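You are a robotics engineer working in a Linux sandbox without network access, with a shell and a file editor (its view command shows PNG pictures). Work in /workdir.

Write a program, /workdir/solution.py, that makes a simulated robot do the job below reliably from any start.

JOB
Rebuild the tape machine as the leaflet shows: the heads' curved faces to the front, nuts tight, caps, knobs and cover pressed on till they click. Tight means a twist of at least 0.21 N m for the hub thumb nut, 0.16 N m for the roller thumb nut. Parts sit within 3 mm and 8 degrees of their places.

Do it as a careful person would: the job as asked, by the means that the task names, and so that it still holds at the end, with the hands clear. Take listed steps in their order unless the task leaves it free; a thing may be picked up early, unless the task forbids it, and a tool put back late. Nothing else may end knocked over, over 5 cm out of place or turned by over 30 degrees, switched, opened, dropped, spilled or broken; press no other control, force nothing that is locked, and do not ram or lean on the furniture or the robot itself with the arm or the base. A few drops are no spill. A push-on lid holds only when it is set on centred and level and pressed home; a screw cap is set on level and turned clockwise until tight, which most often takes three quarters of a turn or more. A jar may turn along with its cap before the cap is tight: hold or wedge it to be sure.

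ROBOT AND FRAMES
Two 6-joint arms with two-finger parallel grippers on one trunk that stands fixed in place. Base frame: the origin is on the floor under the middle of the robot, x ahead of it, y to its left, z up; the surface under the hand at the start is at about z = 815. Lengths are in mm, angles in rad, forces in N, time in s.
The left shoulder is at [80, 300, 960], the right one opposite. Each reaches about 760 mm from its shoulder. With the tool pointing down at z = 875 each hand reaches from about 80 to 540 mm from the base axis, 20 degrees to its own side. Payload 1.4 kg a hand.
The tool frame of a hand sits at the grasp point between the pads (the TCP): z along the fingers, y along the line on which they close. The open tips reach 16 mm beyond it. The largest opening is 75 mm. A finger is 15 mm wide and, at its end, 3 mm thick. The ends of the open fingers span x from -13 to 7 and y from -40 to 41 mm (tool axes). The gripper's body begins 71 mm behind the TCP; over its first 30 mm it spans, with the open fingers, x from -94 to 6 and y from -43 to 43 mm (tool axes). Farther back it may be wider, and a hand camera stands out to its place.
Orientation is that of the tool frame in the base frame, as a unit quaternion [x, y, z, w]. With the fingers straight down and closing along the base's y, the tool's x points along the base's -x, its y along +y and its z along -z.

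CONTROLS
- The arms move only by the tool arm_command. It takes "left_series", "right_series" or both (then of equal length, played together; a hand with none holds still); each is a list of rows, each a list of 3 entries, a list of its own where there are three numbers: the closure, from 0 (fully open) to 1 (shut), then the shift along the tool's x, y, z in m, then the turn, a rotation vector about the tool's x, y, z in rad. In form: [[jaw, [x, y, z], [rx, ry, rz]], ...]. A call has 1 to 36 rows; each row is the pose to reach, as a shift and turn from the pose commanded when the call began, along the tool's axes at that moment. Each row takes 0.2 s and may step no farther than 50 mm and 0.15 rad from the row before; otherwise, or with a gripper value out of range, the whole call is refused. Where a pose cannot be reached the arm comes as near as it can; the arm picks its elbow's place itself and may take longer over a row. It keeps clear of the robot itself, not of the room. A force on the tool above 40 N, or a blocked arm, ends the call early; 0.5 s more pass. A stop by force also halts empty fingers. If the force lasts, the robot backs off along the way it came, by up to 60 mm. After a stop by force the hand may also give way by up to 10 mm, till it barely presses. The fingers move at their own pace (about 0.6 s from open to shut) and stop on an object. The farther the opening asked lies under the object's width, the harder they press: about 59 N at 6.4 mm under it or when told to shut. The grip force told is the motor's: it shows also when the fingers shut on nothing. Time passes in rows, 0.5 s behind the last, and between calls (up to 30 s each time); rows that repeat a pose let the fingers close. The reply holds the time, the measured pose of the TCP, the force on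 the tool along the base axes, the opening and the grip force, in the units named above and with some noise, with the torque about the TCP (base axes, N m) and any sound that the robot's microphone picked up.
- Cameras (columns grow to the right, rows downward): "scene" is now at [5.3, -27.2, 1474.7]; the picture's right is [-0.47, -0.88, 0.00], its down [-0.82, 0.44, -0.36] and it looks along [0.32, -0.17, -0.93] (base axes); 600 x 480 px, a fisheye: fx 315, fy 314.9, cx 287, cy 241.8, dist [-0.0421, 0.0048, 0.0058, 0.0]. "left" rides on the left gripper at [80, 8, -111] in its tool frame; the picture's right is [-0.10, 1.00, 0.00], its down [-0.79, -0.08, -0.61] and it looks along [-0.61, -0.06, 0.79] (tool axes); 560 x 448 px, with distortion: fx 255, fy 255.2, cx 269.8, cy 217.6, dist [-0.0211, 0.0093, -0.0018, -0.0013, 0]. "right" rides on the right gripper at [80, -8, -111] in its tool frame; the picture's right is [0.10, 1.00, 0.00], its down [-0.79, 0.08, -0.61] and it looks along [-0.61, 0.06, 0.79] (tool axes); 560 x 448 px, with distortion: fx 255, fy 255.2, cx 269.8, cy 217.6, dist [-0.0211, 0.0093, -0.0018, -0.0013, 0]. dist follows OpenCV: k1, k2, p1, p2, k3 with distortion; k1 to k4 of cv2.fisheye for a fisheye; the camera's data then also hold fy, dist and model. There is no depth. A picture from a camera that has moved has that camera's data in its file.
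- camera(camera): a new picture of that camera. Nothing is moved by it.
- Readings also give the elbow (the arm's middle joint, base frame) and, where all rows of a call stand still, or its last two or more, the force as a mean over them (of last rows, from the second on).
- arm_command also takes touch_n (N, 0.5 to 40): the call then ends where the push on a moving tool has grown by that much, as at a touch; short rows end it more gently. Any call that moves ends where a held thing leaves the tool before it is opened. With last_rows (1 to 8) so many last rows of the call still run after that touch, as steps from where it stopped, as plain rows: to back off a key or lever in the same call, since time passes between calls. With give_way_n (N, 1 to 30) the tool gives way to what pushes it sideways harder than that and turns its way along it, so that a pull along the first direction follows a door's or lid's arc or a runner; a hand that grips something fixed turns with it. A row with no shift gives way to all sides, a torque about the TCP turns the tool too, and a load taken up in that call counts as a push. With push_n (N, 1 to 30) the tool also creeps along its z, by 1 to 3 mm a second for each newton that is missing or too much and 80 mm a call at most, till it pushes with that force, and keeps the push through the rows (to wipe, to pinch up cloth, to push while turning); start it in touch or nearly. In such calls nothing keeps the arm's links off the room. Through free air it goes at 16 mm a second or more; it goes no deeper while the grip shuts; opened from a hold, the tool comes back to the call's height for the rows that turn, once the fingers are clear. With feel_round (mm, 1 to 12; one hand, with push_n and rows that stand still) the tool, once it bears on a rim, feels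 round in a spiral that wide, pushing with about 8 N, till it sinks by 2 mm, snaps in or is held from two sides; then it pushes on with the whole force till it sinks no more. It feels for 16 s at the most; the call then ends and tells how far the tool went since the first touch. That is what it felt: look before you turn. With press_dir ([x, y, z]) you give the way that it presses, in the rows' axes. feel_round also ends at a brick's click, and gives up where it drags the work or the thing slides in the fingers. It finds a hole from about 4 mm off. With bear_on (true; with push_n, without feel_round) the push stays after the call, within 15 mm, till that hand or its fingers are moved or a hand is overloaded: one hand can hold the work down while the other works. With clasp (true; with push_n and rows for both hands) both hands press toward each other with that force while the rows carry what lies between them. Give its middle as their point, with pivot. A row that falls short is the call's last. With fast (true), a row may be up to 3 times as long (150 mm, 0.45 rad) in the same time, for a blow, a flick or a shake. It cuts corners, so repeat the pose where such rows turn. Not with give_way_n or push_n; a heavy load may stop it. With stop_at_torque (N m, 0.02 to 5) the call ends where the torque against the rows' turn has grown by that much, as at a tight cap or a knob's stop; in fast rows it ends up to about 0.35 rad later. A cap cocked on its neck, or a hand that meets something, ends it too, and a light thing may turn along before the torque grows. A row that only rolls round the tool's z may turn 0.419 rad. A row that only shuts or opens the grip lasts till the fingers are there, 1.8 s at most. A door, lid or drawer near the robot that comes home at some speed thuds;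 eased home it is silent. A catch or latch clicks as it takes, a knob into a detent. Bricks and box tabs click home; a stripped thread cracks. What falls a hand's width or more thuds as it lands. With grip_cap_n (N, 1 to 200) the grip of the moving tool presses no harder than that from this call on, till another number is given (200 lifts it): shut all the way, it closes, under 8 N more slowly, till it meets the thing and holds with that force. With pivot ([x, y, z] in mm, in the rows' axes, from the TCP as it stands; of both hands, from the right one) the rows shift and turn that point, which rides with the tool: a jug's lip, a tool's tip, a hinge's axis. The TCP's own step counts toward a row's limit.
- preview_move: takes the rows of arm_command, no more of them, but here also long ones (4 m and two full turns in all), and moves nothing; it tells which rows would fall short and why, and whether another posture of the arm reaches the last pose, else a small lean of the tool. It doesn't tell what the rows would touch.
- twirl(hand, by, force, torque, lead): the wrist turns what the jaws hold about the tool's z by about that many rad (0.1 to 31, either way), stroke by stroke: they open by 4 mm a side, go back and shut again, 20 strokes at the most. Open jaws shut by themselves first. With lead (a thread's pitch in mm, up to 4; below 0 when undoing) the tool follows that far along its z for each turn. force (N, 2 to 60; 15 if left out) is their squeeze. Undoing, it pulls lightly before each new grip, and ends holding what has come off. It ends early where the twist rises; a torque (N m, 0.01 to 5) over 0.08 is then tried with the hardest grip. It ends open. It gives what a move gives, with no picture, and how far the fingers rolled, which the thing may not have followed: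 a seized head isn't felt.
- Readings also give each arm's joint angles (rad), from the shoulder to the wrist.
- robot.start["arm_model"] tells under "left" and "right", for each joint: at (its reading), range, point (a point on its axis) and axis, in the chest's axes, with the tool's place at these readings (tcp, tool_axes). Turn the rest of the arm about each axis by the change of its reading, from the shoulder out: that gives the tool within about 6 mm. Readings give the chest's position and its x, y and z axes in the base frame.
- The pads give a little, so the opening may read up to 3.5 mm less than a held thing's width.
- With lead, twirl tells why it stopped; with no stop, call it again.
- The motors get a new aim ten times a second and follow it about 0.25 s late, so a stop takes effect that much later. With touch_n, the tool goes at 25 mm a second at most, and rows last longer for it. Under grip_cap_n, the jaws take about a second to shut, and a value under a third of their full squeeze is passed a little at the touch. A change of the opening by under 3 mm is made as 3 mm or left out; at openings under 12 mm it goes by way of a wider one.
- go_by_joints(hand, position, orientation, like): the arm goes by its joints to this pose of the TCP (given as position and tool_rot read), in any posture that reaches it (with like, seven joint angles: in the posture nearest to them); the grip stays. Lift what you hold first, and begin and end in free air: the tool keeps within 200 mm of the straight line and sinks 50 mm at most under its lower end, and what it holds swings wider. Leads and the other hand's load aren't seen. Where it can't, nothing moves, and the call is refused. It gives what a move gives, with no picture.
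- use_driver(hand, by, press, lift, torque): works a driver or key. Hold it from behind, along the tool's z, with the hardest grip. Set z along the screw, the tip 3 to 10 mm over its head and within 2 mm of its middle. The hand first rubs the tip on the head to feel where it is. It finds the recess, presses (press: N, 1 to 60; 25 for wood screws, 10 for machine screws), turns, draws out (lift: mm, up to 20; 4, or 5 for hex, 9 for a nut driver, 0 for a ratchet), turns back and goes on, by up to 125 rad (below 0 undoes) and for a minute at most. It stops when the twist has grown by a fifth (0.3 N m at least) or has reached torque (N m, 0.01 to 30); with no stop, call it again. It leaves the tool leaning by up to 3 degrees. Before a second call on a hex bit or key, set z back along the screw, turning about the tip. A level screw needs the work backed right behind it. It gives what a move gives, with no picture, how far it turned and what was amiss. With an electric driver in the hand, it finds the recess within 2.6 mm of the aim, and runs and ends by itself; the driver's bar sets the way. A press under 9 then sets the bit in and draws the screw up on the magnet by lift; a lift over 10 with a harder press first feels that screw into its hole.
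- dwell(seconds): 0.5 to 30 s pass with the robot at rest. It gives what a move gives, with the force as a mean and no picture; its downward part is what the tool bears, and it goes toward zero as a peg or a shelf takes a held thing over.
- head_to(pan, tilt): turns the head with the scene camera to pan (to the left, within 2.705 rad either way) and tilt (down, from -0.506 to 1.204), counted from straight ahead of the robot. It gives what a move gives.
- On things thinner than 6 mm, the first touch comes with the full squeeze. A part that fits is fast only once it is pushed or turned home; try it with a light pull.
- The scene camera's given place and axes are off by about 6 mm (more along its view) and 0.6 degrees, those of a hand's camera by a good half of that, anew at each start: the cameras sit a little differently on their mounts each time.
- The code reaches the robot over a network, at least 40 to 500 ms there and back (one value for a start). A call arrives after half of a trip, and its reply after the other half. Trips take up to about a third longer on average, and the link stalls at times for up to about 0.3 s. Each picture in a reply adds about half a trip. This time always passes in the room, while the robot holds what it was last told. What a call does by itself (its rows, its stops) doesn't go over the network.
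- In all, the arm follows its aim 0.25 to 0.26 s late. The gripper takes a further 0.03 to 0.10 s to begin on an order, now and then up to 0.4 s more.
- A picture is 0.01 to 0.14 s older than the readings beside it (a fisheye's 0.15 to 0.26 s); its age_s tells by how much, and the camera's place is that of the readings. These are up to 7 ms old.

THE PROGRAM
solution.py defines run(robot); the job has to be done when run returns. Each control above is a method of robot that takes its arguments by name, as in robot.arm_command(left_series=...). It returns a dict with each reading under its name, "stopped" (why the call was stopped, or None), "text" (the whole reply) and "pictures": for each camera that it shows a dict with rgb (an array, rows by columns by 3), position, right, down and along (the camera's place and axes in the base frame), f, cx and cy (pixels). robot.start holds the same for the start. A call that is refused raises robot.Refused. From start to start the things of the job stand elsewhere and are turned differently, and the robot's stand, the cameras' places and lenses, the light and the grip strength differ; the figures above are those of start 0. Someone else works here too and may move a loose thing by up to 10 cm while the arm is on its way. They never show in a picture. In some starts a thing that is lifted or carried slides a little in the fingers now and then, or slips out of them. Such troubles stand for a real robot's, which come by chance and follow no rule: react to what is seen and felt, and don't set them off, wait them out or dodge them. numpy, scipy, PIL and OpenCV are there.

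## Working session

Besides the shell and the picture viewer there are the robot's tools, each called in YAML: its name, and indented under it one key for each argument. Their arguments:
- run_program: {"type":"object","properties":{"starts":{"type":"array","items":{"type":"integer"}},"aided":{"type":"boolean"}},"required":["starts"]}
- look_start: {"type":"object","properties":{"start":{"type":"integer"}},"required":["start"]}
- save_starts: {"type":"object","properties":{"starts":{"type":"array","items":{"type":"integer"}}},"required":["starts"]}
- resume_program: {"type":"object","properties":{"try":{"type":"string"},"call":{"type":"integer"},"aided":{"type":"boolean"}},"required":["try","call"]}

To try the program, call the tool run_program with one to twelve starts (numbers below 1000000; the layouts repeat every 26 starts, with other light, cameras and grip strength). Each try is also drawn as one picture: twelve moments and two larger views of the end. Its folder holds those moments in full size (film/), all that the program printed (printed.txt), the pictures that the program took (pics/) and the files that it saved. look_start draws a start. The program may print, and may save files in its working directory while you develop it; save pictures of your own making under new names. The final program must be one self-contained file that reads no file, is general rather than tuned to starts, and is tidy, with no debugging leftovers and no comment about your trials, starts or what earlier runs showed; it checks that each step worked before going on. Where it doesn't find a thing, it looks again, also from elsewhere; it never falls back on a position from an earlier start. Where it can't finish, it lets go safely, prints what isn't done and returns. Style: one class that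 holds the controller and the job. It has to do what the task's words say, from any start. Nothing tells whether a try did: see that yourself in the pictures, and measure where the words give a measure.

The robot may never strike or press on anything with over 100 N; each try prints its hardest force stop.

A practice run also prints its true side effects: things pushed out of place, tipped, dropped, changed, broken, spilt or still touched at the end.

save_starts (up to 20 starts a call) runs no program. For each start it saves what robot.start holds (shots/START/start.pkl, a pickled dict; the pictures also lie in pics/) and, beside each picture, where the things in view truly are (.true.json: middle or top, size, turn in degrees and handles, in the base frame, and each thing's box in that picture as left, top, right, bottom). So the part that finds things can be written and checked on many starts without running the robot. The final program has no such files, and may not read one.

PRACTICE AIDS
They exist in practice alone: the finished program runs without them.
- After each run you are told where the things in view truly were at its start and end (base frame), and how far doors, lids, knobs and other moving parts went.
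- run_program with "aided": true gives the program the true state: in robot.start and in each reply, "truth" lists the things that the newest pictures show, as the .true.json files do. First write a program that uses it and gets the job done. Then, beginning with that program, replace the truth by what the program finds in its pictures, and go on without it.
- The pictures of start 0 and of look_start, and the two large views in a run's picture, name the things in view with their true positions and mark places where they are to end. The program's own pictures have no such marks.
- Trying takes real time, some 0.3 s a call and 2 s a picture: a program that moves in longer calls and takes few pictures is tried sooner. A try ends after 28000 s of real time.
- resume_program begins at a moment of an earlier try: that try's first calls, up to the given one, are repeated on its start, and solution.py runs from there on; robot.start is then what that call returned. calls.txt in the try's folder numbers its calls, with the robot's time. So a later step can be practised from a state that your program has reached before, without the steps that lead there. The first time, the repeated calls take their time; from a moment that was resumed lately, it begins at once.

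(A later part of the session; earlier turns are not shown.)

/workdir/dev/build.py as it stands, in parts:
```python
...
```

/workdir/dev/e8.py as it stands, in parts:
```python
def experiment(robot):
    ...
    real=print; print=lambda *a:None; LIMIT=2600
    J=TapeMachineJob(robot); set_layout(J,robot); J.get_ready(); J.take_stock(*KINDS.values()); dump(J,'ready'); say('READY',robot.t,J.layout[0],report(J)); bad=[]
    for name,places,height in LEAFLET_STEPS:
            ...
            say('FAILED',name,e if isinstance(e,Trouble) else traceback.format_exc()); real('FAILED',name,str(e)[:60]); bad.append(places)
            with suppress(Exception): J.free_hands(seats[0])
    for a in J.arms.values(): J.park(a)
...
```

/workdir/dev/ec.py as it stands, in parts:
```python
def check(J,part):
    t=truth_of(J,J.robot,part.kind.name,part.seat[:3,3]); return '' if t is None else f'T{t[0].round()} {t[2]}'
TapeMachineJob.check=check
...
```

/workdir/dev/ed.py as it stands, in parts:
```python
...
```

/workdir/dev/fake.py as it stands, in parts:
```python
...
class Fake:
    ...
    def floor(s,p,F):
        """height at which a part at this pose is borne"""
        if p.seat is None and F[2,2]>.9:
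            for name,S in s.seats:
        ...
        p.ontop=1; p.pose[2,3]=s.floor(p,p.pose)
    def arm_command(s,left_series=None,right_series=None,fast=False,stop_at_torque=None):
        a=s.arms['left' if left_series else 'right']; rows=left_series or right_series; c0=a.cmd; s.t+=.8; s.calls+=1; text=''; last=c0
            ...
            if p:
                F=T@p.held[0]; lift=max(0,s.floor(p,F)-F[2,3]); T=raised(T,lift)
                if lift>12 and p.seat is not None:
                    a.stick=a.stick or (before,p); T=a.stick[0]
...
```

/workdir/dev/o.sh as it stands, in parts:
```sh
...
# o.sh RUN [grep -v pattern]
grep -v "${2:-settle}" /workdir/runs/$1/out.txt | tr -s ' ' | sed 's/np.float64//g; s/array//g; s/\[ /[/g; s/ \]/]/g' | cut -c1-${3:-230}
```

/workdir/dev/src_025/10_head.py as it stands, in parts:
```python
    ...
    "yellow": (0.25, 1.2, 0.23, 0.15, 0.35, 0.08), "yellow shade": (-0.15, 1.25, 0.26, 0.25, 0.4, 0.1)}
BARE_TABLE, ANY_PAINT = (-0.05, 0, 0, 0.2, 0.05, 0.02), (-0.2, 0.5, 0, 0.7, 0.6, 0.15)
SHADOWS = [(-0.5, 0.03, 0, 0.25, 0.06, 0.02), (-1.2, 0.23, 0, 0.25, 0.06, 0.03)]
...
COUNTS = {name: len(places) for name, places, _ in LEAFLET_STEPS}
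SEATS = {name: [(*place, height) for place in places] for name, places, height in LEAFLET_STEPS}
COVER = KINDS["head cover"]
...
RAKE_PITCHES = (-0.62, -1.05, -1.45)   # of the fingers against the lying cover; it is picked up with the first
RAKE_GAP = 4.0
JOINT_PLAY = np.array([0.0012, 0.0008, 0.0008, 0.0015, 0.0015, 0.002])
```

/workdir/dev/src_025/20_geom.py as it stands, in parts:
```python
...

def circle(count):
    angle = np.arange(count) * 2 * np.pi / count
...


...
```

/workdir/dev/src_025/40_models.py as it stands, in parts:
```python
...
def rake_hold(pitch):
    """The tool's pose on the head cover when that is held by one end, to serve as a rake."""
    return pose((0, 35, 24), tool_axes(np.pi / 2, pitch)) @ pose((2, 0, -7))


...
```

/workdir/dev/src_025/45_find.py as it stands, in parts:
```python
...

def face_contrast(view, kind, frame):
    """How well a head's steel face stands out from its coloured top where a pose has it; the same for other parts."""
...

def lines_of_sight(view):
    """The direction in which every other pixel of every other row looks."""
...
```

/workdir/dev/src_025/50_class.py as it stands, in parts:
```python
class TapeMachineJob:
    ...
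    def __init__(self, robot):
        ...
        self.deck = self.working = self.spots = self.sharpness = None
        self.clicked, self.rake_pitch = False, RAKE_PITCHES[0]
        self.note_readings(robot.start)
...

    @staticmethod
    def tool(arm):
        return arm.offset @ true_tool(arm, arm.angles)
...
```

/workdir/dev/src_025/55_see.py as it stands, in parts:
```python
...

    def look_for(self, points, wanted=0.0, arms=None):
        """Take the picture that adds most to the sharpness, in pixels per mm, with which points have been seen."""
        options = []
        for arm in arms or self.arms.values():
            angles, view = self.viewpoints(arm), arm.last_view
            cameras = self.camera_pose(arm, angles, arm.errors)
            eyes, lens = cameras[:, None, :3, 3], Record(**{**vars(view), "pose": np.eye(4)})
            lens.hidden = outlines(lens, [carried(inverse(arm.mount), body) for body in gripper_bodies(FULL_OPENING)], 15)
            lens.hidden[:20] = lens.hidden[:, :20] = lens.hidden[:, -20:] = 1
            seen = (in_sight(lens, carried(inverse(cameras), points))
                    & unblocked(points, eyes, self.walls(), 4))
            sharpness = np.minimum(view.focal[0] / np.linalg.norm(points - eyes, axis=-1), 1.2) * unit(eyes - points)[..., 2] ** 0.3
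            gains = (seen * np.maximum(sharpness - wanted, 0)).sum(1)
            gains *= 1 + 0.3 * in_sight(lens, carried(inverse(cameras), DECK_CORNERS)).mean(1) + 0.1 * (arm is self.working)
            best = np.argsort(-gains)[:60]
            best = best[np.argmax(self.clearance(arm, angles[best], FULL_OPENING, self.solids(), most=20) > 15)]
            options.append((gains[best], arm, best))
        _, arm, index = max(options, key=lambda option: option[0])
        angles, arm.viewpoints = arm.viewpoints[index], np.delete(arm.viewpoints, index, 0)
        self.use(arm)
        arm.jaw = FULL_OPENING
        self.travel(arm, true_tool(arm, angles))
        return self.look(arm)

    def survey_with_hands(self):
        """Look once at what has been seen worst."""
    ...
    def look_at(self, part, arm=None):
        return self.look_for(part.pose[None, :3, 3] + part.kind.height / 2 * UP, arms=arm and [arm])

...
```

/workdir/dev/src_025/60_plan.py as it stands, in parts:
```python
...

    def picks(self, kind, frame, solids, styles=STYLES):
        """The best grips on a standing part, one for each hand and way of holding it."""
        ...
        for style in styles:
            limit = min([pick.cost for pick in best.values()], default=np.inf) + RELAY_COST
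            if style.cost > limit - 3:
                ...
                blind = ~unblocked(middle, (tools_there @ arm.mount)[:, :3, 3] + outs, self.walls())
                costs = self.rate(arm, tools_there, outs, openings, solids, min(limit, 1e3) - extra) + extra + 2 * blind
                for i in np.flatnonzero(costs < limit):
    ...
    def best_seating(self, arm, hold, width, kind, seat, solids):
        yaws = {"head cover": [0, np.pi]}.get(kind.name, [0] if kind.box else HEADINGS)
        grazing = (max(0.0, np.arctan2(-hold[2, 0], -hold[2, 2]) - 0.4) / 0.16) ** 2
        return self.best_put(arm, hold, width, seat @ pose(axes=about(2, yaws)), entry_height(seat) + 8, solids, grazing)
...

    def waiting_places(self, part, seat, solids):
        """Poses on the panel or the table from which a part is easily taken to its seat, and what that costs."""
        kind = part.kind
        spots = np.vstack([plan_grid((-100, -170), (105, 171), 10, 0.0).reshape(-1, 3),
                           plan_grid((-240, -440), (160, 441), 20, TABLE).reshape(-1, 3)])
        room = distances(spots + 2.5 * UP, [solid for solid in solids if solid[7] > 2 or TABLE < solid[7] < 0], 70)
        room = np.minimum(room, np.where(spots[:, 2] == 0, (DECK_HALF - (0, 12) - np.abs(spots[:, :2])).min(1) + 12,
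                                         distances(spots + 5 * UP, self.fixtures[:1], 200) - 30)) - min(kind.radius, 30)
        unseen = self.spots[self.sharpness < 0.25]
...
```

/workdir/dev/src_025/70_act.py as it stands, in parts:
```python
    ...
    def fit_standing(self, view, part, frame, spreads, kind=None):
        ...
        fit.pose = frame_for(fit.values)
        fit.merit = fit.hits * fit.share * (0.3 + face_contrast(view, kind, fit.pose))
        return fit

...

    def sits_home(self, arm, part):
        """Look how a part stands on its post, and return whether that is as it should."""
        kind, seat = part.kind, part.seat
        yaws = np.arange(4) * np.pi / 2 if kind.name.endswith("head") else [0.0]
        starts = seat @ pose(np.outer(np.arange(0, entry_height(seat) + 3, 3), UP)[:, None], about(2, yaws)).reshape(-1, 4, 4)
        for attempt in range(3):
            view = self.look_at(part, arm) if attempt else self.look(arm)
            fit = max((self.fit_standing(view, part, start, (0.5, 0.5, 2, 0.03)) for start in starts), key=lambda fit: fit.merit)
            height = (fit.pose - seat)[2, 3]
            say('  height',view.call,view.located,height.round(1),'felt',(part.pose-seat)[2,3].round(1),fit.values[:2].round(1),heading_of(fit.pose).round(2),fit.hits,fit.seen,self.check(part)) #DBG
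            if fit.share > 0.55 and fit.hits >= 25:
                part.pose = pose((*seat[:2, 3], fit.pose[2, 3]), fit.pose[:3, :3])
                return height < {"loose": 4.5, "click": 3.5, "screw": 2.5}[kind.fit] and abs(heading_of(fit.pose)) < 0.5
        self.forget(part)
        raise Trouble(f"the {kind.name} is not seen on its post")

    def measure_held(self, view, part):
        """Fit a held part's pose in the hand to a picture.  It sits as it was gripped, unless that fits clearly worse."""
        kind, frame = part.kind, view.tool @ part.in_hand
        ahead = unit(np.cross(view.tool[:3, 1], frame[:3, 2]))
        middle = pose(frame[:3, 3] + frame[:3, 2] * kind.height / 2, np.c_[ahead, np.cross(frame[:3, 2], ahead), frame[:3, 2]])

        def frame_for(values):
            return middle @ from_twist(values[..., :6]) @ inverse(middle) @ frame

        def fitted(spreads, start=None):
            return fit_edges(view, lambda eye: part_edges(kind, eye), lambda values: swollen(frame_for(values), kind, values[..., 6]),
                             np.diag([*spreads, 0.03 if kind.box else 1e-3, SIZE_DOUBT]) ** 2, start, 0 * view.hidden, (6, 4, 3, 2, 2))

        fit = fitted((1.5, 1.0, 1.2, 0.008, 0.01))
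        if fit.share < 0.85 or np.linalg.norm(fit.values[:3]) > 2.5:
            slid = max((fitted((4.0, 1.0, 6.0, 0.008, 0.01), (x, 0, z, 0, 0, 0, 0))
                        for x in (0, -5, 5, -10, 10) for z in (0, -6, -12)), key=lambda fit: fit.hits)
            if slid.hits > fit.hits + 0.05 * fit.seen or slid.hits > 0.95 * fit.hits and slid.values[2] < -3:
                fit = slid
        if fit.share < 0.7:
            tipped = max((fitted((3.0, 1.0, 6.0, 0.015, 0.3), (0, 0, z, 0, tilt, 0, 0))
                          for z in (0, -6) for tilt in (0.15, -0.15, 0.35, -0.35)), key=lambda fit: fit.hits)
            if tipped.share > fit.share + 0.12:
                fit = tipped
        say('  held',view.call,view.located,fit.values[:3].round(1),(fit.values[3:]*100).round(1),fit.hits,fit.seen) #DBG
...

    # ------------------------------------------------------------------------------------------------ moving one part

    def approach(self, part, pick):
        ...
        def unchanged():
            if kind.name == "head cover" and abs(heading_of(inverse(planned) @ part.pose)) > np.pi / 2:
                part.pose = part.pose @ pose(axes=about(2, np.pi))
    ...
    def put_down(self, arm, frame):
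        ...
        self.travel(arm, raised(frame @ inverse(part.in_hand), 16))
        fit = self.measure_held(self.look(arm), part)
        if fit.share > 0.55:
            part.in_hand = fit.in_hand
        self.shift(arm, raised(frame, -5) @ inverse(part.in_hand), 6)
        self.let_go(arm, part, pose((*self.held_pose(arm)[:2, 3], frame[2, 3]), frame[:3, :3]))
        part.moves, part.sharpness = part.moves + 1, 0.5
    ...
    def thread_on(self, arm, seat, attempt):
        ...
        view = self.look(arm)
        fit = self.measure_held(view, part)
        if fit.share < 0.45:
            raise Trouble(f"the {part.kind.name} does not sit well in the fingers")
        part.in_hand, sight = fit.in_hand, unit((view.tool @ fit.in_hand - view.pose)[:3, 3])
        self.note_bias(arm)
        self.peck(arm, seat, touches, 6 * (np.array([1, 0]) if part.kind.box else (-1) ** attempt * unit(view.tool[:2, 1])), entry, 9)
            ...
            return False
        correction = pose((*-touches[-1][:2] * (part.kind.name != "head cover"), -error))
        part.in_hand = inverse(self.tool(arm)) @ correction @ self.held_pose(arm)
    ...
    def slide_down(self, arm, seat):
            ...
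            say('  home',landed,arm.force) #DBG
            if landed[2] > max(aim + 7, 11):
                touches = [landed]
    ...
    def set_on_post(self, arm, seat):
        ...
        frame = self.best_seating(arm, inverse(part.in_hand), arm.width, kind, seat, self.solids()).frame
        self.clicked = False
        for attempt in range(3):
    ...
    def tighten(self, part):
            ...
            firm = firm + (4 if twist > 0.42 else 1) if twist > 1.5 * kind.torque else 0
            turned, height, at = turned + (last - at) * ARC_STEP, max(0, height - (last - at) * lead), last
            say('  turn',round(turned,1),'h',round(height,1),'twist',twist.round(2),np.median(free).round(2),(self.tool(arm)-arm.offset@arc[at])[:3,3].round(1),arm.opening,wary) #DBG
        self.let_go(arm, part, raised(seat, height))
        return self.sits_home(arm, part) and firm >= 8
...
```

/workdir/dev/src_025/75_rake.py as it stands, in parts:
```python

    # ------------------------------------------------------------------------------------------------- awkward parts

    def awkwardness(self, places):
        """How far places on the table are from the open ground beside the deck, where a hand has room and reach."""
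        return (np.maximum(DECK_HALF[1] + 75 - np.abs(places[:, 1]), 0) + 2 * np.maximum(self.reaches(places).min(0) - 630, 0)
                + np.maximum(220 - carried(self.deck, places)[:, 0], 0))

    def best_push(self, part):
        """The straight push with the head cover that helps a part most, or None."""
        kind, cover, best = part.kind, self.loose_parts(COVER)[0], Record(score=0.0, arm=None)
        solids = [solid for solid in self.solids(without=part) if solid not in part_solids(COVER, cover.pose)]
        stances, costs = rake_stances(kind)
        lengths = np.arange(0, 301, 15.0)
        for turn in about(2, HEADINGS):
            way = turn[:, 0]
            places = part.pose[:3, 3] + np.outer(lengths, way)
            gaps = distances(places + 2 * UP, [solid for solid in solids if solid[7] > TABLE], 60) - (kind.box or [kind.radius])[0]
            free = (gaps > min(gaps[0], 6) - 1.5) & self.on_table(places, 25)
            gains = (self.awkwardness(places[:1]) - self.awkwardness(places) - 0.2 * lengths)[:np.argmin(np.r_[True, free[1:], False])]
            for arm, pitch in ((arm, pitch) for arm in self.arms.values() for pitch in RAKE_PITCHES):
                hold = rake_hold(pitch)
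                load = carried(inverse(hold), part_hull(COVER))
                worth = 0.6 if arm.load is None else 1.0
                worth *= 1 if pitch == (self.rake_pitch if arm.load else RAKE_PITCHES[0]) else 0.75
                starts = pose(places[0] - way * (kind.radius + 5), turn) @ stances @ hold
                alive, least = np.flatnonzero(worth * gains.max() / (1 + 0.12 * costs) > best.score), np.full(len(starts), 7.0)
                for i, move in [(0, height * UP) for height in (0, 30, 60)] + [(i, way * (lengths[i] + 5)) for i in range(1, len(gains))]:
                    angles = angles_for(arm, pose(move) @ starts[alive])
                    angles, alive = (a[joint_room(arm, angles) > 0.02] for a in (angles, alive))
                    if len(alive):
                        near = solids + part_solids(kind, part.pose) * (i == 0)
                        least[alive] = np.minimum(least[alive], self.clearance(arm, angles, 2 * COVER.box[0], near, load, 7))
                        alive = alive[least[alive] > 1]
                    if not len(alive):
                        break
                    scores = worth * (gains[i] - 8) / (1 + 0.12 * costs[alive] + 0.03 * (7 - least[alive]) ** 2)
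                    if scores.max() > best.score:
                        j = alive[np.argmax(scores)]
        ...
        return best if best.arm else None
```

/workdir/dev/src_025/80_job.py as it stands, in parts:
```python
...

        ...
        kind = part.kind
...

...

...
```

```bash
cd /workdir/dev; cat > p.py <<'E'
from ed import *
H,G,M,Fi,C,S,P,A,R,J=('src/'+n+'.py' for n in '10_head 20_geom 40_models 45_find 50_class 55_see 60_plan 70_act 75_rake 80_job'.split())
# --- head's face
span(Fi,'def face_contrast','def lines_of_sight','''def head_spots():
    """Spots on a head, as rows of place (3), normal (3) and 1 where they are coloured, 0 where they are steel."""
    across, along, heights = np.array([-9.5, -5, 0, 5, 9.5]), np.array([[-2.0], [3], [8]]), np.array([[5.0], [11], [18]])
    patches = [(vectors(-8, across / 2, 23), UP, 0), (vectors(head_front(across), across, heights), unit(vectors(-1, across / 9, 0)), 0),
               (vectors(along, 0.8 * across, 23), UP, 1), (vectors(11.5, 0.8 * across, heights), (1, 0, 0), 1)]
    patches += [(vectors(along.T, 12 * side, heights), (0, side, 0), 1) for side in (1, -1)]
    return np.vstack([np.concatenate([places, normals + 0 * places, coloured + 0 * places[..., :1]], -1).reshape(-1, 7)
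                      for places, normals, coloured in patches])


HEAD_SPOTS = head_spots()


def face_contrast(view, kind, frame):
    """How much more of its colour a head shows on its body than on its steel face, where a pose has these."""
    if kind.name not in HEAD_HUES:
        return 0.3
    places = carried(frame, HEAD_SPOTS[:, :3])
    facing = np.maximum(((HEAD_SPOTS[:, 3:6] @ frame[:3, :3].T) * unit(view.pose[:3, 3] - places)).sum(1) - 0.1, 0) + 1e-6
    hues = tones(sample(view.image, project(view, places))) @ HEAD_HUES[kind.name]
    body, face = facing * HEAD_SPOTS[:, 6], facing * (1 - HEAD_SPOTS[:, 6])
    return np.clip((np.average(hues, weights=body) - np.average(hues, weights=face)) * min(face.sum() / 0.3, 1), -0.15, 0.3)


def merit(view, kind, fit):
    """How well a fit shows a part."""
    return fit.hits * fit.share * (0.3 + face_contrast(view, kind, fit.pose))


''')
sub(H,'BARE_TABLE, ANY_PAINT =','HEAD_HUES = {"erase head": (0, 0.15, -1), "record head": (0, -0.6, 0), "playback head": (0, 0, 1)}\nBARE_TABLE, ANY_PAINT =')
sub(H,'RAKE_GAP = 4.0\n','RAKE_GAP = 4.0\nPAD = np.array([-2.0, 0.0, 7.0])       # the point of the tool that a held part turns about\n')
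sub(A,'''        fit.merit = fit.hits * fit.share * (0.3 + face_contrast(view, kind, fit.pose))
''','''        fit.merit = merit(view, kind, fit)
''')
span(A,'    def sits_home','    # ------------------------------------------------------------------------------------------------ moving one','''    def sits_home(self, arm, part):
        """Look how a part stands on its post, and return whether that is as it should."""
        kind, seat = part.kind, part.seat
        yaws = np.arange(4) * np.pi / 2 if kind.name in HEAD_HUES else [0.0]
        starts = seat @ pose(np.outer(np.arange(0, entry_height(seat) + 3, 3), UP)[:, None], about(2, yaws)).reshape(-1, 4, 4)
        for attempt in range(3):
            view = self.look_at(part, arm) if attempt else self.look(arm)
            fit, askew = (max((self.fit_standing(view, part, start, spreads) for start in starts), key=lambda fit: fit.merit)
                          for spreads in ((0.5, 0.5, 2, 0.03), (4, 4, 2, 0.12)))
            height = (fit.pose - seat)[2, 3]
            say('  height',view.call,view.located,height.round(1),'felt',(part.pose-seat)[2,3].round(1),fit.values[:2].round(1),heading_of(fit.pose).round(2),fit.hits,fit.seen,'askew',(askew.pose-seat)[:3,3].round(1),askew.hits,askew.seen,self.check(part)) #DBG
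            if fit.share > max(0.55, askew.share - 0.2) and fit.hits >= 25:
                part.pose = pose((*seat[:2, 3], fit.pose[2, 3]), fit.pose[:3, :3])
                return height < {"loose": 4.5, "click": 2.8 if kind.box else 3.5, "screw": 2.5}[kind.fit] and abs(heading_of(fit.pose)) < 0.5
            if attempt and view.located and askew.share > 0.65 and askew.hits >= 25:
                part.pose = askew.pose
                return False
        self.forget(part)
        raise Trouble(f"the {kind.name} is not seen on its post")

    def measure_held(self, view, part):
        """Fit a held part's pose in the hand to a picture.  It sits as it was gripped, unless that fits clearly worse."""
        kind, frame = part.kind, view.tool @ part.in_hand
        ahead = unit(np.cross(view.tool[:3, 1], frame[:3, 2]))
        middle = pose(carried(view.tool, PAD[None])[0], np.c_[ahead, np.cross(frame[:3, 2], ahead), frame[:3, 2]])

        def fitted(spreads, start=None, turn=0.0):
            def frame_for(values):
                return middle @ from_twist(values[..., :6]) @ inverse(middle) @ frame @ pose(axes=about(2, turn))

            fit = fit_edges(view, lambda eye: part_edges(kind, eye), lambda values: swollen(frame_for(values), kind, values[..., 6]),
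                            np.diag([*spreads, 0.03 if kind.box else 1e-3, SIZE_DOUBT]) ** 2, start, 0 * view.hidden, (6, 4, 3, 2, 2))
            fit.pose, fit.turn = frame_for(fit.values), turn
            return fit

        fit = max((fitted((1.5, 1.0, 1.2, 0.008, 0.01), turn=turn) for turn in np.arange(4 if kind.name in HEAD_HUES else 1) * np.pi / 2),
                  key=lambda fit: merit(view, kind, fit) * (0.7 if fit.turn else 1))
        if fit.share < 0.85 or np.linalg.norm(fit.values[:3]) > 2.5:
            slid = max((fitted((4.0, 1.0, 6.0, 0.008, 0.01), (x, 0, z, 0, 0, 0, 0), fit.turn)
                        for x in (0, -5, 5, -10, 10) for z in (0, -6, -12)), key=lambda fit: fit.hits)
            if slid.hits > fit.hits + 0.05 * fit.seen or slid.hits > 0.95 * fit.hits and slid.values[2] < -3:
                fit = slid
        if fit.share < 0.7:
            tipped = max((fitted((3.0, 1.0, 4.0, 0.015, 0.3), (0, 0, z, 0, tilt, 0, 0), fit.turn)
                          for z in (0, -6) for tilt in np.array([0, 1, -1, 2, -2, 3, -3, 4, -4]) * 0.09), key=lambda fit: fit.hits)
            if tipped.share > fit.share + 0.12:
                fit = tipped
        say('  held',view.call,view.located,fit.values[:3].round(1),(fit.values[3:]*100).round(1),fit.hits,fit.seen,'TURNED'*bool(fit.turn)) #DBG
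        if fit.share > 0.5:
            part.in_hand = inverse(view.tool) @ fit.pose
        return fit.share

''')
sub(A,'''        fit = self.measure_held(self.look(arm), part)
        if fit.share > 0.55:
            part.in_hand = fit.in_hand
        self.shift(arm, raised(frame, -5) @ inverse(part.in_hand), 6)
''','''        self.measure_held(self.look(arm), part)
        frame = frame @ pose(axes=about(2, np.round(heading_of(inverse(frame) @ self.held_pose(arm)) / (np.pi / 2)) * np.pi / 2))
        self.shift(arm, raised(frame, -5) @ inverse(part.in_hand), 6)
''')
sub(A,'''        fit = self.measure_held(view, part)
        if fit.share < 0.45:
            raise Trouble(f"the {part.kind.name} does not sit well in the fingers")
        part.in_hand, sight = fit.in_hand, unit((view.tool @ fit.in_hand - view.pose)[:3, 3])
''','''        if self.measure_held(view, part) < 0.45 or np.linalg.norm(to_twist(inverse(seat) @ self.held_pose(arm))[3:]) > 0.6:
            raise Trouble(f"the {part.kind.name} does not sit well in the fingers")
        sight = unit((view.tool @ part.in_hand - view.pose)[:3, 3])
''')
sub(A,'part.kind.name != "head cover"','part.kind is not COVER')
sub(A,'if kind.name == "head cover" and','if kind is COVER and')
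sub(A,'if landed[2] > max(aim + 7, 11):','if landed[2] > max(aim + 7, 3.3 if arm.load.kind is COVER else 11):')
sub(A,'''height - (last - at) * lead), last
''','''height - (last - at) * lead), last
            part.pose = raised(seat, height)
''')
sub(A,'self.let_go(arm, part, raised(seat, height))','self.let_go(arm, part, part.pose)')
sub(G,'def circle(count)','''def pitch_of(hold):
    return np.arctan2(-hold[2, 0], -hold[2, 2])


def circle(count)''')
sub(M,'pose((2, 0, -7))','pose(-PAD)')
sub(C,'self.clicked, self.rake_pitch = False, RAKE_PITCHES[0]','self.clicked = False')
# --- looking with a loaded hand
span(S,'    def look_for','    def survey_with_hands','''    def look_for(self, points, wanted=0.0, arms=None):
        """Take the picture that adds most to the sharpness, in pixels per mm, with which points have been seen."""
        options = []
        for arm in arms or self.arms.values():
            angles, view, load = self.viewpoints(arm), arm.last_view, self.load_points(arm)
            opening = arm.opening if arm.load else FULL_OPENING
            cameras = self.camera_pose(arm, angles, arm.errors)
            eyes, lens = cameras[:, None, :3, 3], Record(**{**vars(view), "pose": np.eye(4)})
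            lens.hidden = outlines(lens, [carried(inverse(arm.mount), body) for body in gripper_bodies(opening) + [load] * bool(arm.load)], 15)
            lens.hidden[:20] = lens.hidden[:, :20] = lens.hidden[:, -20:] = 1
            seen = in_sight(lens, carried(inverse(cameras), points)) & unblocked(points, eyes, self.walls(), 4)
            sharpness = np.minimum(view.focal[0] / np.linalg.norm(points - eyes, axis=-1), 1.2) * unit(eyes - points)[..., 2] ** 0.3
            gains = (seen * np.maximum(sharpness - wanted, 0)).sum(1)
            gains *= 1 + 0.3 * in_sight(lens, carried(inverse(cameras), DECK_CORNERS)).mean(1) + 0.1 * (arm is self.working)
            best = np.argsort(-gains)[:300]
            best = best[np.argmax(self.clearance(arm, angles[best], opening, self.solids(), load, 20) > 15)]
            options.append((gains[best], arm, best))
        _, arm, index = max(options, key=lambda option: option[0])
        angles, arm.viewpoints = arm.viewpoints[index], np.delete(arm.viewpoints, index, 0)
        self.use(arm)
        arm.jaw = 0 if arm.load else FULL_OPENING
        self.travel(arm, true_tool(arm, angles))
        return self.look(arm)

''')
sub(S,'''        return self.look_for(part.pose[None, :3, 3] + part.kind.height / 2 * UP, arms=arm and [arm])''',
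'''        return self.look_for(carried(part.pose, part_hull(part.kind)[::5] * (1, 1, 0.5) + part.kind.height / 2 * UP), arms=arm and [arm])''')
# --- planning
sub(P,'def picks(self, kind, frame, solids, styles=STYLES):','def picks(self, kind, frame, solids, most=1e3, styles=STYLES):')
sub(P,'limit = min([pick.cost for pick in best.values()], default=np.inf) + RELAY_COST','limit = min([pick.cost + RELAY_COST for pick in best.values()] + [most])')
sub(P,'min(limit, 1e3) - extra','limit - extra')
sub(P,'np.arctan2(-hold[2, 0], -hold[2, 2])','pitch_of(hold)')
sub(P,'''    def waiting_places(self, part, seat, solids):
        """Poses on the panel or the table from which a part is easily taken to its seat, and what that costs."""
        kind = part.kind
        spots = np.vstack([plan_grid((-100, -170), (105, 171), 10, 0.0).reshape(-1, 3),
                           plan_grid((-240, -440), (160, 441), 20, TABLE).reshape(-1, 3)])
''','''    def free_spots(self, radius, solids, near, panel=True):
        """The best places on the table, and on the panel, to stand something of a radius on."""
        spots = np.vstack([plan_grid((-240, -440), (160, 441), 20, TABLE).reshape(-1, 3)]
                          + [plan_grid((-100, -170), (105, 171), 10, 0.0).reshape(-1, 3)] * panel)
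''')
span(P,"- min(kind.radius, 30)",'    @staticmethod\n    def climb','''- min(radius, 30)
        unseen = self.spots[self.sharpness < 0.25]
        room[~self.on_table(spots, 80) | (spots[:, 2] < 0) & (cKDTree(unseen).query(spots)[0] < 40 + radius)] = 0
        reaches = self.reaches(spots)
        costs = (np.maximum((reaches.max(0) if panel else reaches.min(0)) - 440, 0) / 40 + np.maximum(30 - room, 0) / 6
                 + (spots[:, 2] < 0) + np.linalg.norm(spots - near, axis=1) / 300)
        chosen = []
        for i in np.argsort(costs):
            if room[i] > 12 and len(chosen) < 12 and all(np.linalg.norm(spots[i] - other) > 80 for other in chosen):
                chosen.append(spots[i])
        return chosen

    def waiting_places(self, part, seat, panel=True, raker=None):
        """Poses from which a part is easily taken to its seat, or by a given hand as a rake, and what that costs."""
        kind, solids, frames, onward = part.kind, self.solids(without=part), [], []
        for spot in self.free_spots(kind.radius, solids, seat[:3, 3], panel):
            for yaw in HEADINGS[::6] if kind.box else [0.0]:
                frame = pose(spot, about(2, yaw))
                hull = carried(frame, part_hull(kind))
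                if (distances(hull + 2.5 * UP, [solid for solid in solids if solid[7] > spot[2] + 2]).min() > 8
                        and (spot[2] < 0 or (np.abs(hull[:, :2]) < DECK_HALF - (0, 13)).all())):
                    if raker:
                        cost = self.rake_grip(raker, frame, solids).cost
                    else:
                        picks = self.picks(kind, frame, solids, styles=STYLES[:1])
                        cost = min(self.direct_move(picks, kind, seat, solids).cost, 14 + picks[0].cost if picks else 30)
                    for turn in (0, 0.26, -0.26) if kind.box else HEADINGS[::2]:
                        frames.append(frame @ pose(axes=about(2, turn)))
                        onward.append(min(cost, 30) + 0.5 * (spot[2] < 0) + bool(raker and turn))
        if not frames:
            raise Trouble(f"there is no room to stand the {kind.name}")
        return np.array(frames), np.array(onward)

    def relay_move(self, part, picks, seat, **options):
        """The cheapest of the grips that let a part be stood in a waiting place."""
        best, solids = Record(cost=np.inf, pick=None, direct=False), self.solids(without=part)
        frames, onward = self.waiting_places(part, seat, **options)
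        for pick in picks[:20]:
            if pick.cost + onward.min() < best.cost:
                put = self.best_put(pick.arm, pick.hold, pick.width, frames, part.kind.height + 10, solids, onward)
                if pick.cost + put.cost < best.cost:
                    best = Record(cost=pick.cost + put.cost, pick=pick, direct=False, frame=put.frame)
        return best

    def plan_move(self, part, seat):
        """The grip for a part's next move: to its seat, or to a place from which it can be taken there better."""
        solids = self.solids(without=part)
        picks = self.picks(part.kind, part.pose, solids)
        plan, detour = self.direct_move(picks, part.kind, seat, solids), RELAY_COST * (1 + part.moves)
        if picks and picks[0].cost + detour + 2 < plan.cost:
            relay = self.relay_move(part, picks, seat)
            if relay.cost + detour < plan.cost:
                return relay
        return plan

''')
sub(H,'SEATS = {name: [(*place, height) for place in places] for name, places, height in LEAFLET_STEPS}','SEATS = {name: [(*place, height) for place in places] for name, places, height in LEAFLET_STEPS}')
open(R,'w').write('''
    # ------------------------------------------------------------------------------------------------- awkward parts
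    # Some parts stand where no hand can grip them: far behind the deck, or in the gap before it.  They are pushed into
    # the open with the head cover, held by one end, before anything is fitted.

    def awkwardness(self, kind, places):
        """How far places on the table are from the open ground beside the deck, where a hand has room and reach."""
        behind_tabs = (places[:, 0] > DECK_HALF[0]) * np.clip((150 - np.abs(places[:, 1])) / 15, 0, 1)
        return (np.maximum(DECK_HALF[1] + 75 - np.abs(places[:, 1]), 0) + 2 * np.maximum(self.reaches(places).min(0) - 630, 0)
                + np.maximum(220 - carried(self.deck, places)[:, 0], 0) + 6 * behind_tabs * np.maximum(146 + kind.radius - places[:, 0], 0))

    def rake_holds(self):
        """Each hand with each hold that it could have on the rake, and what a push is worth after getting that hold."""
        options = [(arm, inverse(arm.load.in_hand), 1.0) for arm in self.arms.values() if arm.load]
        return options + [(arm, rake_hold(pitch), 0.7 if arm.load else 0.6 if pitch == RAKE_PITCHES[0] else 0.45)
                          for arm in self.arms.values() for pitch in RAKE_PITCHES]

    def best_push(self, part):
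        """The straight push with the head cover that helps a part most, or None."""
        kind, cover, best = part.kind, self.loose_parts(COVER)[0], Record(score=0.0, arm=None)
        solids = [solid for solid in self.solids(without=part) if solid not in part_solids(COVER, cover.pose)]
        stances, costs = rake_stances(kind)
        lengths = np.arange(0, 301, 15.0)
        for turn in about(2, HEADINGS):
            way = turn[:, 0]
            places = part.pose[:3, 3] + np.outer(lengths, way)
            gaps = distances(places + 2 * UP, [solid for solid in solids if solid[7] > TABLE], 60) - (kind.box or [kind.radius])[0]
            free = (gaps > min(gaps[0], 6) - 1.5) & self.on_table(places, 25)
            gains = self.awkwardness(kind, places[:1]) - self.awkwardness(kind, places) - 0.2 * lengths
            gains = gains[:np.argmin(np.r_[True, free[1:], False])]
            for arm, hold, worth in self.rake_holds():
                load = carried(inverse(hold), part_hull(COVER))
                starts = pose(places[0] - way * (kind.radius + RAKE_LEAD), turn) @ stances @ hold
                alive, least = np.flatnonzero(worth * gains.max() / (1 + 0.12 * costs) > best.score), np.full(len(starts), 7.0)
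                for i, move in [(0, height * UP) for height in (0, 30, 60)] + [(i, way * (lengths[i] + RAKE_LEAD)) for i in range(1, len(gains))]:
                    angles = angles_for(arm, pose(move) @ starts[alive])
                    angles, alive = (a[joint_room(arm, angles) > 0.02] for a in (angles, alive))
                    if len(alive):
                        near = solids + part_solids(kind, part.pose) * (i == 0)
                        least[alive] = np.minimum(least[alive], self.clearance(arm, angles, 2 * COVER.box[0], near, load, 7))
                        alive = alive[least[alive] > 1]
                    if not len(alive):
                        break
                    scores = worth * (gains[i] - 8) / (1 + 0.12 * costs[alive] + 0.03 * (7 - least[alive]) ** 2)
                    if scores.max() > best.score:
                        j = alive[np.argmax(scores)]
                        best = Record(score=scores.max(), arm=arm, hold=hold, ready=worth == 1, way=way, length=min(lengths[i], 135),
                                      frame=starts[j] @ inverse(hold), gap=least[j])
        return best if best.arm else None

    def rake_grip(self, arm, frame, solids):
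        """The better of a hand's two grips on the ends of the lying cover, with the cover's pose turned to suit."""
        frames, hold, out, width = frame @ pose(axes=about(2, [0, np.pi])), rake_hold(RAKE_PITCHES[0]), 35 * UP, 2 * COVER.box[0]
        costs = self.rate(arm, frames @ hold, np.array([out, out]), width + 14, solids)
        return Record(arm=arm, cost=costs.min(), hold=hold, out=out, width=width, blind=False, opening=width + 14, shift=0, square=True,
                      frame=frames[np.argmin(costs)])

    def take_rake(self, arm):
        """Make one move toward having the head cover in a hand, held by its end."""
        cover = self.loose_parts(COVER)[0]
        if cover.in_hand is not None:
            self.stow(next(other for other in self.arms.values() if other.load), raker=arm)
            return
        pick = self.rake_grip(arm, cover.pose, self.solids(without=cover))
        say('== rake',arm.hand,self.robot.t,len(self.robot.log),cover.pose[:3,3].round(),pick.cost) #DBG
        if pick.cost > 9 + 4 * cover.moves:
            self.set_aside(cover, raker=arm)
            return
        cover.pose = pick.frame
        if self.approach(cover, pick):
            self.pick_up(cover, pick)

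    def angle_rake(self, arm, pitch):
        """Change the cover's angle in the fingers: stand its end on something and swing the hand round the loosened grip."""
        cover, solids = arm.load, self.solids()

        def swing(stands):
            holds = inverse(cover.in_hand)
            turns = np.linspace(0, pitch_of(holds) - pitch, 6)
            return stands[..., None, :, :] @ holds @ pose(PAD, about(1, turns)) @ pose(-PAD)

        upright = pose(axes=about(2, HEADINGS[::2]) @ about(0, np.pi / 2)) @ pose((0, COVER.box[1], -COVER.height / 2))
        stands = (pose(np.array(self.free_spots(28, solids, self.tool(arm)[:3, 3]))[:, None]) @ upright).reshape(-1, 4, 4)
        tools = swing(stands)[:, ::5].reshape(-1, 4, 4)
        costs = self.rate(arm, tools, np.tile(20 * UP, (len(tools), 1)), arm.opening, solids).reshape(-1, 2).sum(1)
        stand = stands[np.argmin(costs)]
        say('== angle',arm.hand,self.robot.t,len(self.robot.log),pitch_of(inverse(cover.in_hand)).round(2),pitch,stand[:3,3].round(),costs.min()) #DBG
        if costs.min() == np.inf:
            raise Trouble("there is no room to stand the head cover on its end")
        self.use(arm)
        self.travel(arm, raised(stand @ inverse(cover.in_hand), 14))
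        self.measure_held(self.look(arm), cover)
        tools = swing(stand)
        self.shift(arm, raised(tools[0], -PECK_DEPTH), 8)
        try:
            self.follow(arm, angles_for(arm, arm.bias @ raised(tools, -PECK_DEPTH - 4)), 12, grip_cap_n=10)
        finally:
            self.set_jaw(arm, 0, grip_cap_n=200)
        say('  swung',(self.tool(arm)-tools[-1])[:3,3],arm.force,arm.opening,self.check(cover)) #DBG
        cover.in_hand = inverse(tools[-1]) @ stand
        self.move_straight(arm, raised(self.aimed(arm), 45), 12)
        self.measure_held(self.look(arm), cover)

    def push_part(self, part, push):
        """Let the rake down behind a part, push that along the table, and look where it has got to."""
        arm, cover, planned = push.arm, push.arm.load, part.pose
        self.use(arm)
        self.travel(arm, raised(push.frame @ push.hold, 35))
        view = self.look(arm)
        self.measure_held(view, cover)
        self.observe(view)
        start = pose((part.pose - planned)[:3, 3]) @ push.frame @ inverse(cover.in_hand)
        if part not in self.parts or np.linalg.norm((start - push.frame @ push.hold)[:3, 3]) > 4 + push.gap:
            return
        self.settle(arm, raised(start, 30), 1.5)
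        self.shift(arm, start, 10)
        say('  lowered',(start-self.tool(arm))[:3,3],arm.force) #DBG
        lowered = self.distance_to(arm, start) < 7
        for length in np.linspace(0, push.length + RAKE_LEAD, 2 + int(push.length / 40)) if lowered else ():
            self.shift(arm, pose(push.way * length) @ start, 10)
            part.pose = pose(push.way * max(length - RAKE_LEAD, 0)) @ planned
            say('  pushed',length,(pose(push.way*length)@start-self.tool(arm))[:3,3],arm.force) #DBG
            if self.distance_to(arm, pose(push.way * length) @ start) > 10:
                break
        self.move_straight(arm, pose(12 * UP - 5 * lowered * push.way) @ self.relaxed(arm), 10, wait=False)
        part.sharpness = 0.0
        view = self.look_at(part, arm)
        self.measure_held(view, cover)
        self.observe(view)
        if not lowered:
            raise Trouble(f"the head cover did not come down behind the {part.kind.name}")

    def stow(self, arm, **options):
        """Stand the held part in a waiting place."""
        part = arm.load
        if pitch_of(inverse(part.in_hand)) < RAKE_PITCHES[0] - 0.1 and part.kind is COVER:
            self.angle_rake(arm, RAKE_PITCHES[0])
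        frames, onward = self.waiting_places(part, pose(SEATS[part.kind.name][0]), **options)
        self.use(arm)
        self.put_down(arm, self.best_put(arm, inverse(part.in_hand), arm.width, frames, part.kind.height + 10, self.solids(), onward).frame)

    def set_aside(self, part, **options):
        """Move a part to a waiting place."""
        picks = self.picks(part.kind, part.pose, self.solids(without=part))
        plan = self.relay_move(part, picks, pose(SEATS[part.kind.name][0]), **options)
        say('== aside',part.kind.name,self.robot.t,len(self.robot.log),part.pose[:2,3].round(),plan.pick and (plan.pick.arm.hand,round(plan.pick.cost,1),round(plan.cost,1),plan.frame[:3,3])) #DBG
        if plan.pick is None:
            raise Trouble(f"no hand can take hold of the {part.kind.name}")
        if self.approach(part, plan.pick):
            self.pick_up(part, plan.pick)
            self.put_down(plan.pick.arm, plan.frame)

    def bring_out(self, part):
        """Make one move toward having an awkward part in the open."""
        holder = next((arm for arm in self.arms.values() if arm.load), None)
        if part.sharpness < 0.6:
            self.observe(self.look_at(part))
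            part.sharpness = max(part.sharpness, 0.6)
            return
        if not holder and part.failures < 2 and self.picks(part.kind, part.pose, self.solids(without=part), 14):
            self.set_aside(part, panel=False)
            return
        push = part.kind is not COVER and self.loose_parts(COVER) and self.best_push(part)
        say('== push',part.kind.name,self.robot.t,len(self.robot.log),part.pose[:2,3].round(),push and (push.arm.hand,pitch_of(push.hold).round(2),push.ready,push.way[:2],push.length,round(push.score),push.gap.round(1),push.frame[:3,1].round(2))) #DBG
        if push and push.ready:
            self.push_part(part, push)
        elif push and push.arm is holder:
            self.angle_rake(holder, pitch_of(push.hold))
        elif push:
            self.take_rake(push.arm)
        else:
            part.failures += 1
            neighbours = [other for other in self.loose_parts(*KINDS.values()) if other is not part and other.handy
                          and other.in_hand is None and np.linalg.norm((other.pose - part.pose)[:3, 3]) < 130]
            if neighbours and part.failures > 1:
                if holder:
                    self.stow(holder, panel=False)
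                self.set_aside(min(neighbours, key=lambda other: np.linalg.norm((other.pose - part.pose)[:3, 3])), panel=False)

    def clear_awkward_parts(self):
        """Bring every part that no hand could take well at its turn into the open."""
        for _ in range(60):
            parts = [part for part in self.loose_parts(*KINDS.values()) if not part.handy and part.in_hand is None and part.failures < 5]
            for part in parts:
                part.handy = bool(self.picks(part.kind, part.pose, self.solids_at_turn(part), HANDY_COST))
            part = min((part for part in parts if not part.handy), key=lambda part: part.failures, default=None)
            try:
                if part:
                    self.bring_out(part)
                elif any(len(self.loose_parts(kind)) < self.wanted(kind) for kind in KINDS.values()):
                    self.take_stock(*KINDS.values())
                else:
                    break
            except Trouble as trouble:
                say('  TROUBLE',self.robot.t,trouble) #DBG
                if not part:
                    break
                part.failures += 1
                self.recover(trouble, keep=COVER)
        self.recover(None, panel=False)
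''')
sub(H,'RAKE_GAP = 4.0\n','RAKE_GAP, RAKE_LEAD = 4.0, 5.0         # under the rake, and between it and the part as it is let down\n')
span(J,'    def advance','    def run(self)','''    def advance(self, part, seat):
        """Take a part one move nearer to being fitted."""
        kind, off = part.kind, (part.pose - seat)[:3, 3]
        on_post = part.seat is seat and np.hypot(*off[:2]) < 1.5 and off[2] < (2.8 if kind is COVER else entry_height(seat) - 1)
        if on_post and kind.fit == "screw":
            part.seated = self.tighten(part)
            return
        if on_post and kind.fit == "click" and part.failures < 3:
            part.failures += 1
            part.seated = self.press_home(part)
            return
        plan = self.plan_move(part, seat)
        say('==',kind.name,self.robot.t,len(self.robot.log),part.pose[:2,3].round(),plan.direct,plan.pick and (plan.pick.arm.hand,round(plan.pick.cost,1),round(plan.cost,1),'pitch',pitch_of(plan.pick.hold).round(1),'blind'*bool(plan.pick.blind))) #DBG
        if plan.pick is None:
            part.moves += 1
            self.observe(self.look_at(part))
            raise Trouble(f"no hand can take hold of the {kind.name}")
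        if not self.approach(part, plan.pick):
            say('  changed',part.kind.name,part.pose[:2,3].round()) #DBG
            return
        self.pick_up(part, plan.pick)
        if plan.direct:
            self.set_on_post(plan.pick.arm, seat)
            part.failures = 0
            part.seated = self.sits_home(plan.pick.arm, part) and (kind.fit == "loose" or kind.fit == "click" and self.clicked)
        else:
            self.put_down(plan.pick.arm, plan.frame)

    def free_hand(self, arm, keep, **options):
        """Stand a part that is still held in a safe place, unless it is of the kind to keep, and let go of anything else."""
        part = arm.load
        self.send(arm, arm.aim[None], may_stop=True)
        if part and arm.opening < 5:
            arm.load = None
            self.forget(part, part.pose, self.tool(arm))
        elif part and part.kind is not keep:
            for seat in pose(SEATS[part.kind.name]):
                above = (self.held_pose(arm) - seat)[:3, 3]
                if np.hypot(*above[:2]) < 15 and above[2] < entry_height(seat) + 5:
                    self.move_straight(arm, raised(self.relaxed(arm), entry_height(seat) + 20 - above[2]), 12)
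            self.stow(arm, **options)
        elif not part and arm.jaw == 0 and arm.opening > 5:
            self.set_jaw(arm, arm.opening + 9, wait=False)
            self.move_straight(arm, raised(self.aimed(arm), 25), 15)

    def recover(self, trouble, keep=None, **options):
        """Get ready to go on after a mishap."""
        if trouble:
            print(f"Trying again: {trouble}.")
        for arm in self.arms.values():
            for _ in range(3):
                with suppress(Trouble):
                    self.free_hand(arm, keep, **options)
                    break

    def fit_all(self, kind, seats):
        """Fit the parts of one kind, trying again after each mishap."""
        for _ in range(20 * len(seats)):
            part, seat = self.choose(kind, seats)
            try:
                self.advance(part, seat)
            except Trouble as trouble:
                say('  TROUBLE',self.robot.t,trouble) #DBG
                self.recover(trouble)
            if part.seated:
                seats = [other for other in seats if other is not seat]
            if not seats:
                return
        raise Trouble(f"a {kind.name} could not be fitted")

''')
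sub(J,'''            self.take_stock(*KINDS.values())
''','''            self.clear_awkward_parts()
''')
sub('ec.py',"t=truth_of(J,J.robot,part.kind.name,part.seat[:3,3])","t=truth_of(J,J.robot,part.kind.name,(part.pose if part.seat is None else part.seat)[:3,3])")
sub('e8.py',"J.take_stock(*KINDS.values()); dump(J,'ready')","J.clear_awkward_parts(); dump(J,'ready')")
sub('e8.py',"J.free_hands(seats[0])","J.recover(None)")
# fake: pushing and pivoting
sub('fake.py',"fast=False,stop_at_torque=None):","fast=False,stop_at_torque=None,grip_cap_n=None):")
sub('fake.py',"""            if p:
                F=T@p.held[0]; lift""","""            if p and grip_cap_n==10:
                pad=carried(T,PAD[None])[0]; L=T@p.held[0]; k=pitch_of(inverse(p.held[0]))-pitch_of(inverse(p.pose)@T); p.held[0]=pose(PAD,about(1,-k))@pose(-PAD)@p.held[0]
            if p and p.kind is COVER:
                h=carried(p.pose,part_hull(COVER)); h=h[h[:,2]<TABLE+25]; h2=carried(T@p.held[0],part_hull(COVER)); v=unit((h2.mean(0)-carried(p.pose,part_hull(COVER)).mean(0))*(1,1,0))
                face=carried(T@p.held[0],vectors(np.linspace(-20.5,20.5,9)[:,None],-50,np.linspace(0,34,8)).reshape(-1,3))
                for o in s.parts:
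                    if not o.held and o.pose[2,3]==TABLE:
                        for _ in range(40):
                            if distances(face,s.psol(o)).min()>0: break
                            o.pose=pose(v)@o.pose
            if p:
                F=T@p.held[0]; lift""")
sub('fake.py',"J.get_ready(); J.take_stock(*KINDS.values())","J.get_ready(); J.clear_awkward_parts()")
sub('fake.py',"if p.seat is None and F[2,2]>.9:","if p.seat is None and F[2,2]>.9 and F[2,3]>-5:")
E
python3 p.py && python3 build.py aid.py ec.py e8.py && (OMP_NUM_THREADS=1 timeout 550 python3 fake.py -k 0:0 19 & OMP_NUM_THREADS=1 timeout 550 python3 fake.py -k 0:0 10; wait); for n in 19 10; do grep -v -E 'settle|measure' fk/$n.txt | sed 's/np.float64//g; s/array//g' | tr -s ' ' | cut -c1-150 | head -40; done
```

```text
Traceback (most recent call last):
  File "/workdir/dev/fake.py", line 208, in <module>
    k0,k1=map(int,A[A.index('-k')+1].split(':')); J.get_ready(); J.clear_awkward_parts()
                                                                 ~~~~~~~~~~~~~~~~~~~~~^^
  File "src", line 2157, in clear_awkward_parts
  File "src", line 2138, in bring_out
  File "src", line 2039, in take_rake
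  File "src", line 1725, in pick_up
AttributeError: 'float' object has no attribute 'round'

19 49s sim 85s calls 21 pics 16 bad 19 bumps 0 [] troubles 0 changed 0 search 0 []
Traceback (most recent call last):
  File "/workdir/dev/fake.py", line 208, in <module>
    k0,k1=map(int,A[A.index('-k')+1].split(':')); J.get_ready(); J.clear_awkward_parts()
                                                                 ~~~~~~~~~~~~~~~~~~~~~^^
  File "src", line 2157, in clear_awkward_parts
  File "src", line 2138, in bring_out
  File "src", line 2039, in take_rake
  File "src", line 1725, in pick_up
AttributeError: 'float' object has no attribute 'round'

10 79s sim 81s calls 20 pics 15 bad 19 bumps 1 ['-2@60'] troubles 0 changed 0 search 0 []
== push reel table 53.00000000000017 30 [ 179. -157.] ('right', (-0.62), False, ([-0.13, -0.99]), (120.0), 40, (7.0), ([-0.16, -0.41, 0.9 ]))
== rake right 53.00000000000017 30 [-107. -322. -75.] inf
== aside head cover 53.00000000000017 30 [-107. -322.] ('right', (0.0), (1.2), ([-120., -300., -75.]))
 down [-0.08 0.44 -1.57]
 grip 39.73318967931928 41.0 [-0.02 -0.18 -0.06]
 held 38 False [ 0.1 -0.3 -0.4] [ 0.4 0.7 0.3 -0.2] 79 100 
== push reel table 75.00000000000037 40 [ 179. -157.] ('right', (-0.62), False, ([-0.13, -0.99]), (120.0), 40, (7.0), ([-0.16, -0.41, 0.9 ]))
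== rake right 75.00000000000037 40 [-120. -300. -75.] 0.49237601550558774
 down [-0.24 0.35 -1.43]
Traceback (most recent call last):
 File "/workdir/dev/fake.py", line 208, in <module>
 k0,k1=map(int,A[A.index('-k')+1].split(':')); J.get_ready(); J.clear_awkward_parts()
 ~~~~~~~~~~~~~~~~~~~~~^^
 File "src", line 2157, in clear_awkward_parts
 File "src", line 2138, in bring_out
 File "src", line 2039, in take_rake
 File "src", line 1725, in pick_up
AttributeError: 'float' object has no attribute 'round'

== push guide roller 48.800000000000125 28 [-146. -14.] ('right', (-0.62), False, ([0., 1.]), 135, 94, (6.0), ([0. , 0.11, 0.99]))
== rake right 48.800000000000125 28 [-158. -329. -75.] inf
== aside head cover 48.800000000000125 28 [-158. -329.] ('right', (4.7), (5.9), ([ -80., -340., -75.]))
 down [ 0.18 0.71 -0.54]
 [bump] -2.0 [-158. -330. -45.] 39.5
 grip 39.5 47.8 [ 0.22 0.71 -5.41]
 held 36 False [ 1.7 0.2 -0.1] [ 1.2 -11.4 -3.8 -0.2] 66 135 
== push guide roller 71.60000000000032 38 [-146. -14.] ('right', (-0.62), False, ([0., 1.]), 135, 94, (6.0), ([0. , 0.11, 0.99]))
== rake right 71.60000000000032 38 [ -80. -340. -75.] 0.40637758616541503
 down [ 0.69 0.26 -0.91]
Traceback (most recent call last):
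 File "/workdir/dev/fake.py", line 208, in <module>
 k0,k1=map(int,A[A.index('-k')+1].split(':')); J.get_ready(); J.clear_awkward_parts()
 ~~~~~~~~~~~~~~~~~~~~~^^
 File "src", line 2157, in clear_awkward_parts
 File "src", line 2138, in bring_out
 File "src", line 2039, in take_rake
 File "src", line 1725, in pick_up
AttributeError: 'float' object has no attribute 'round'
```

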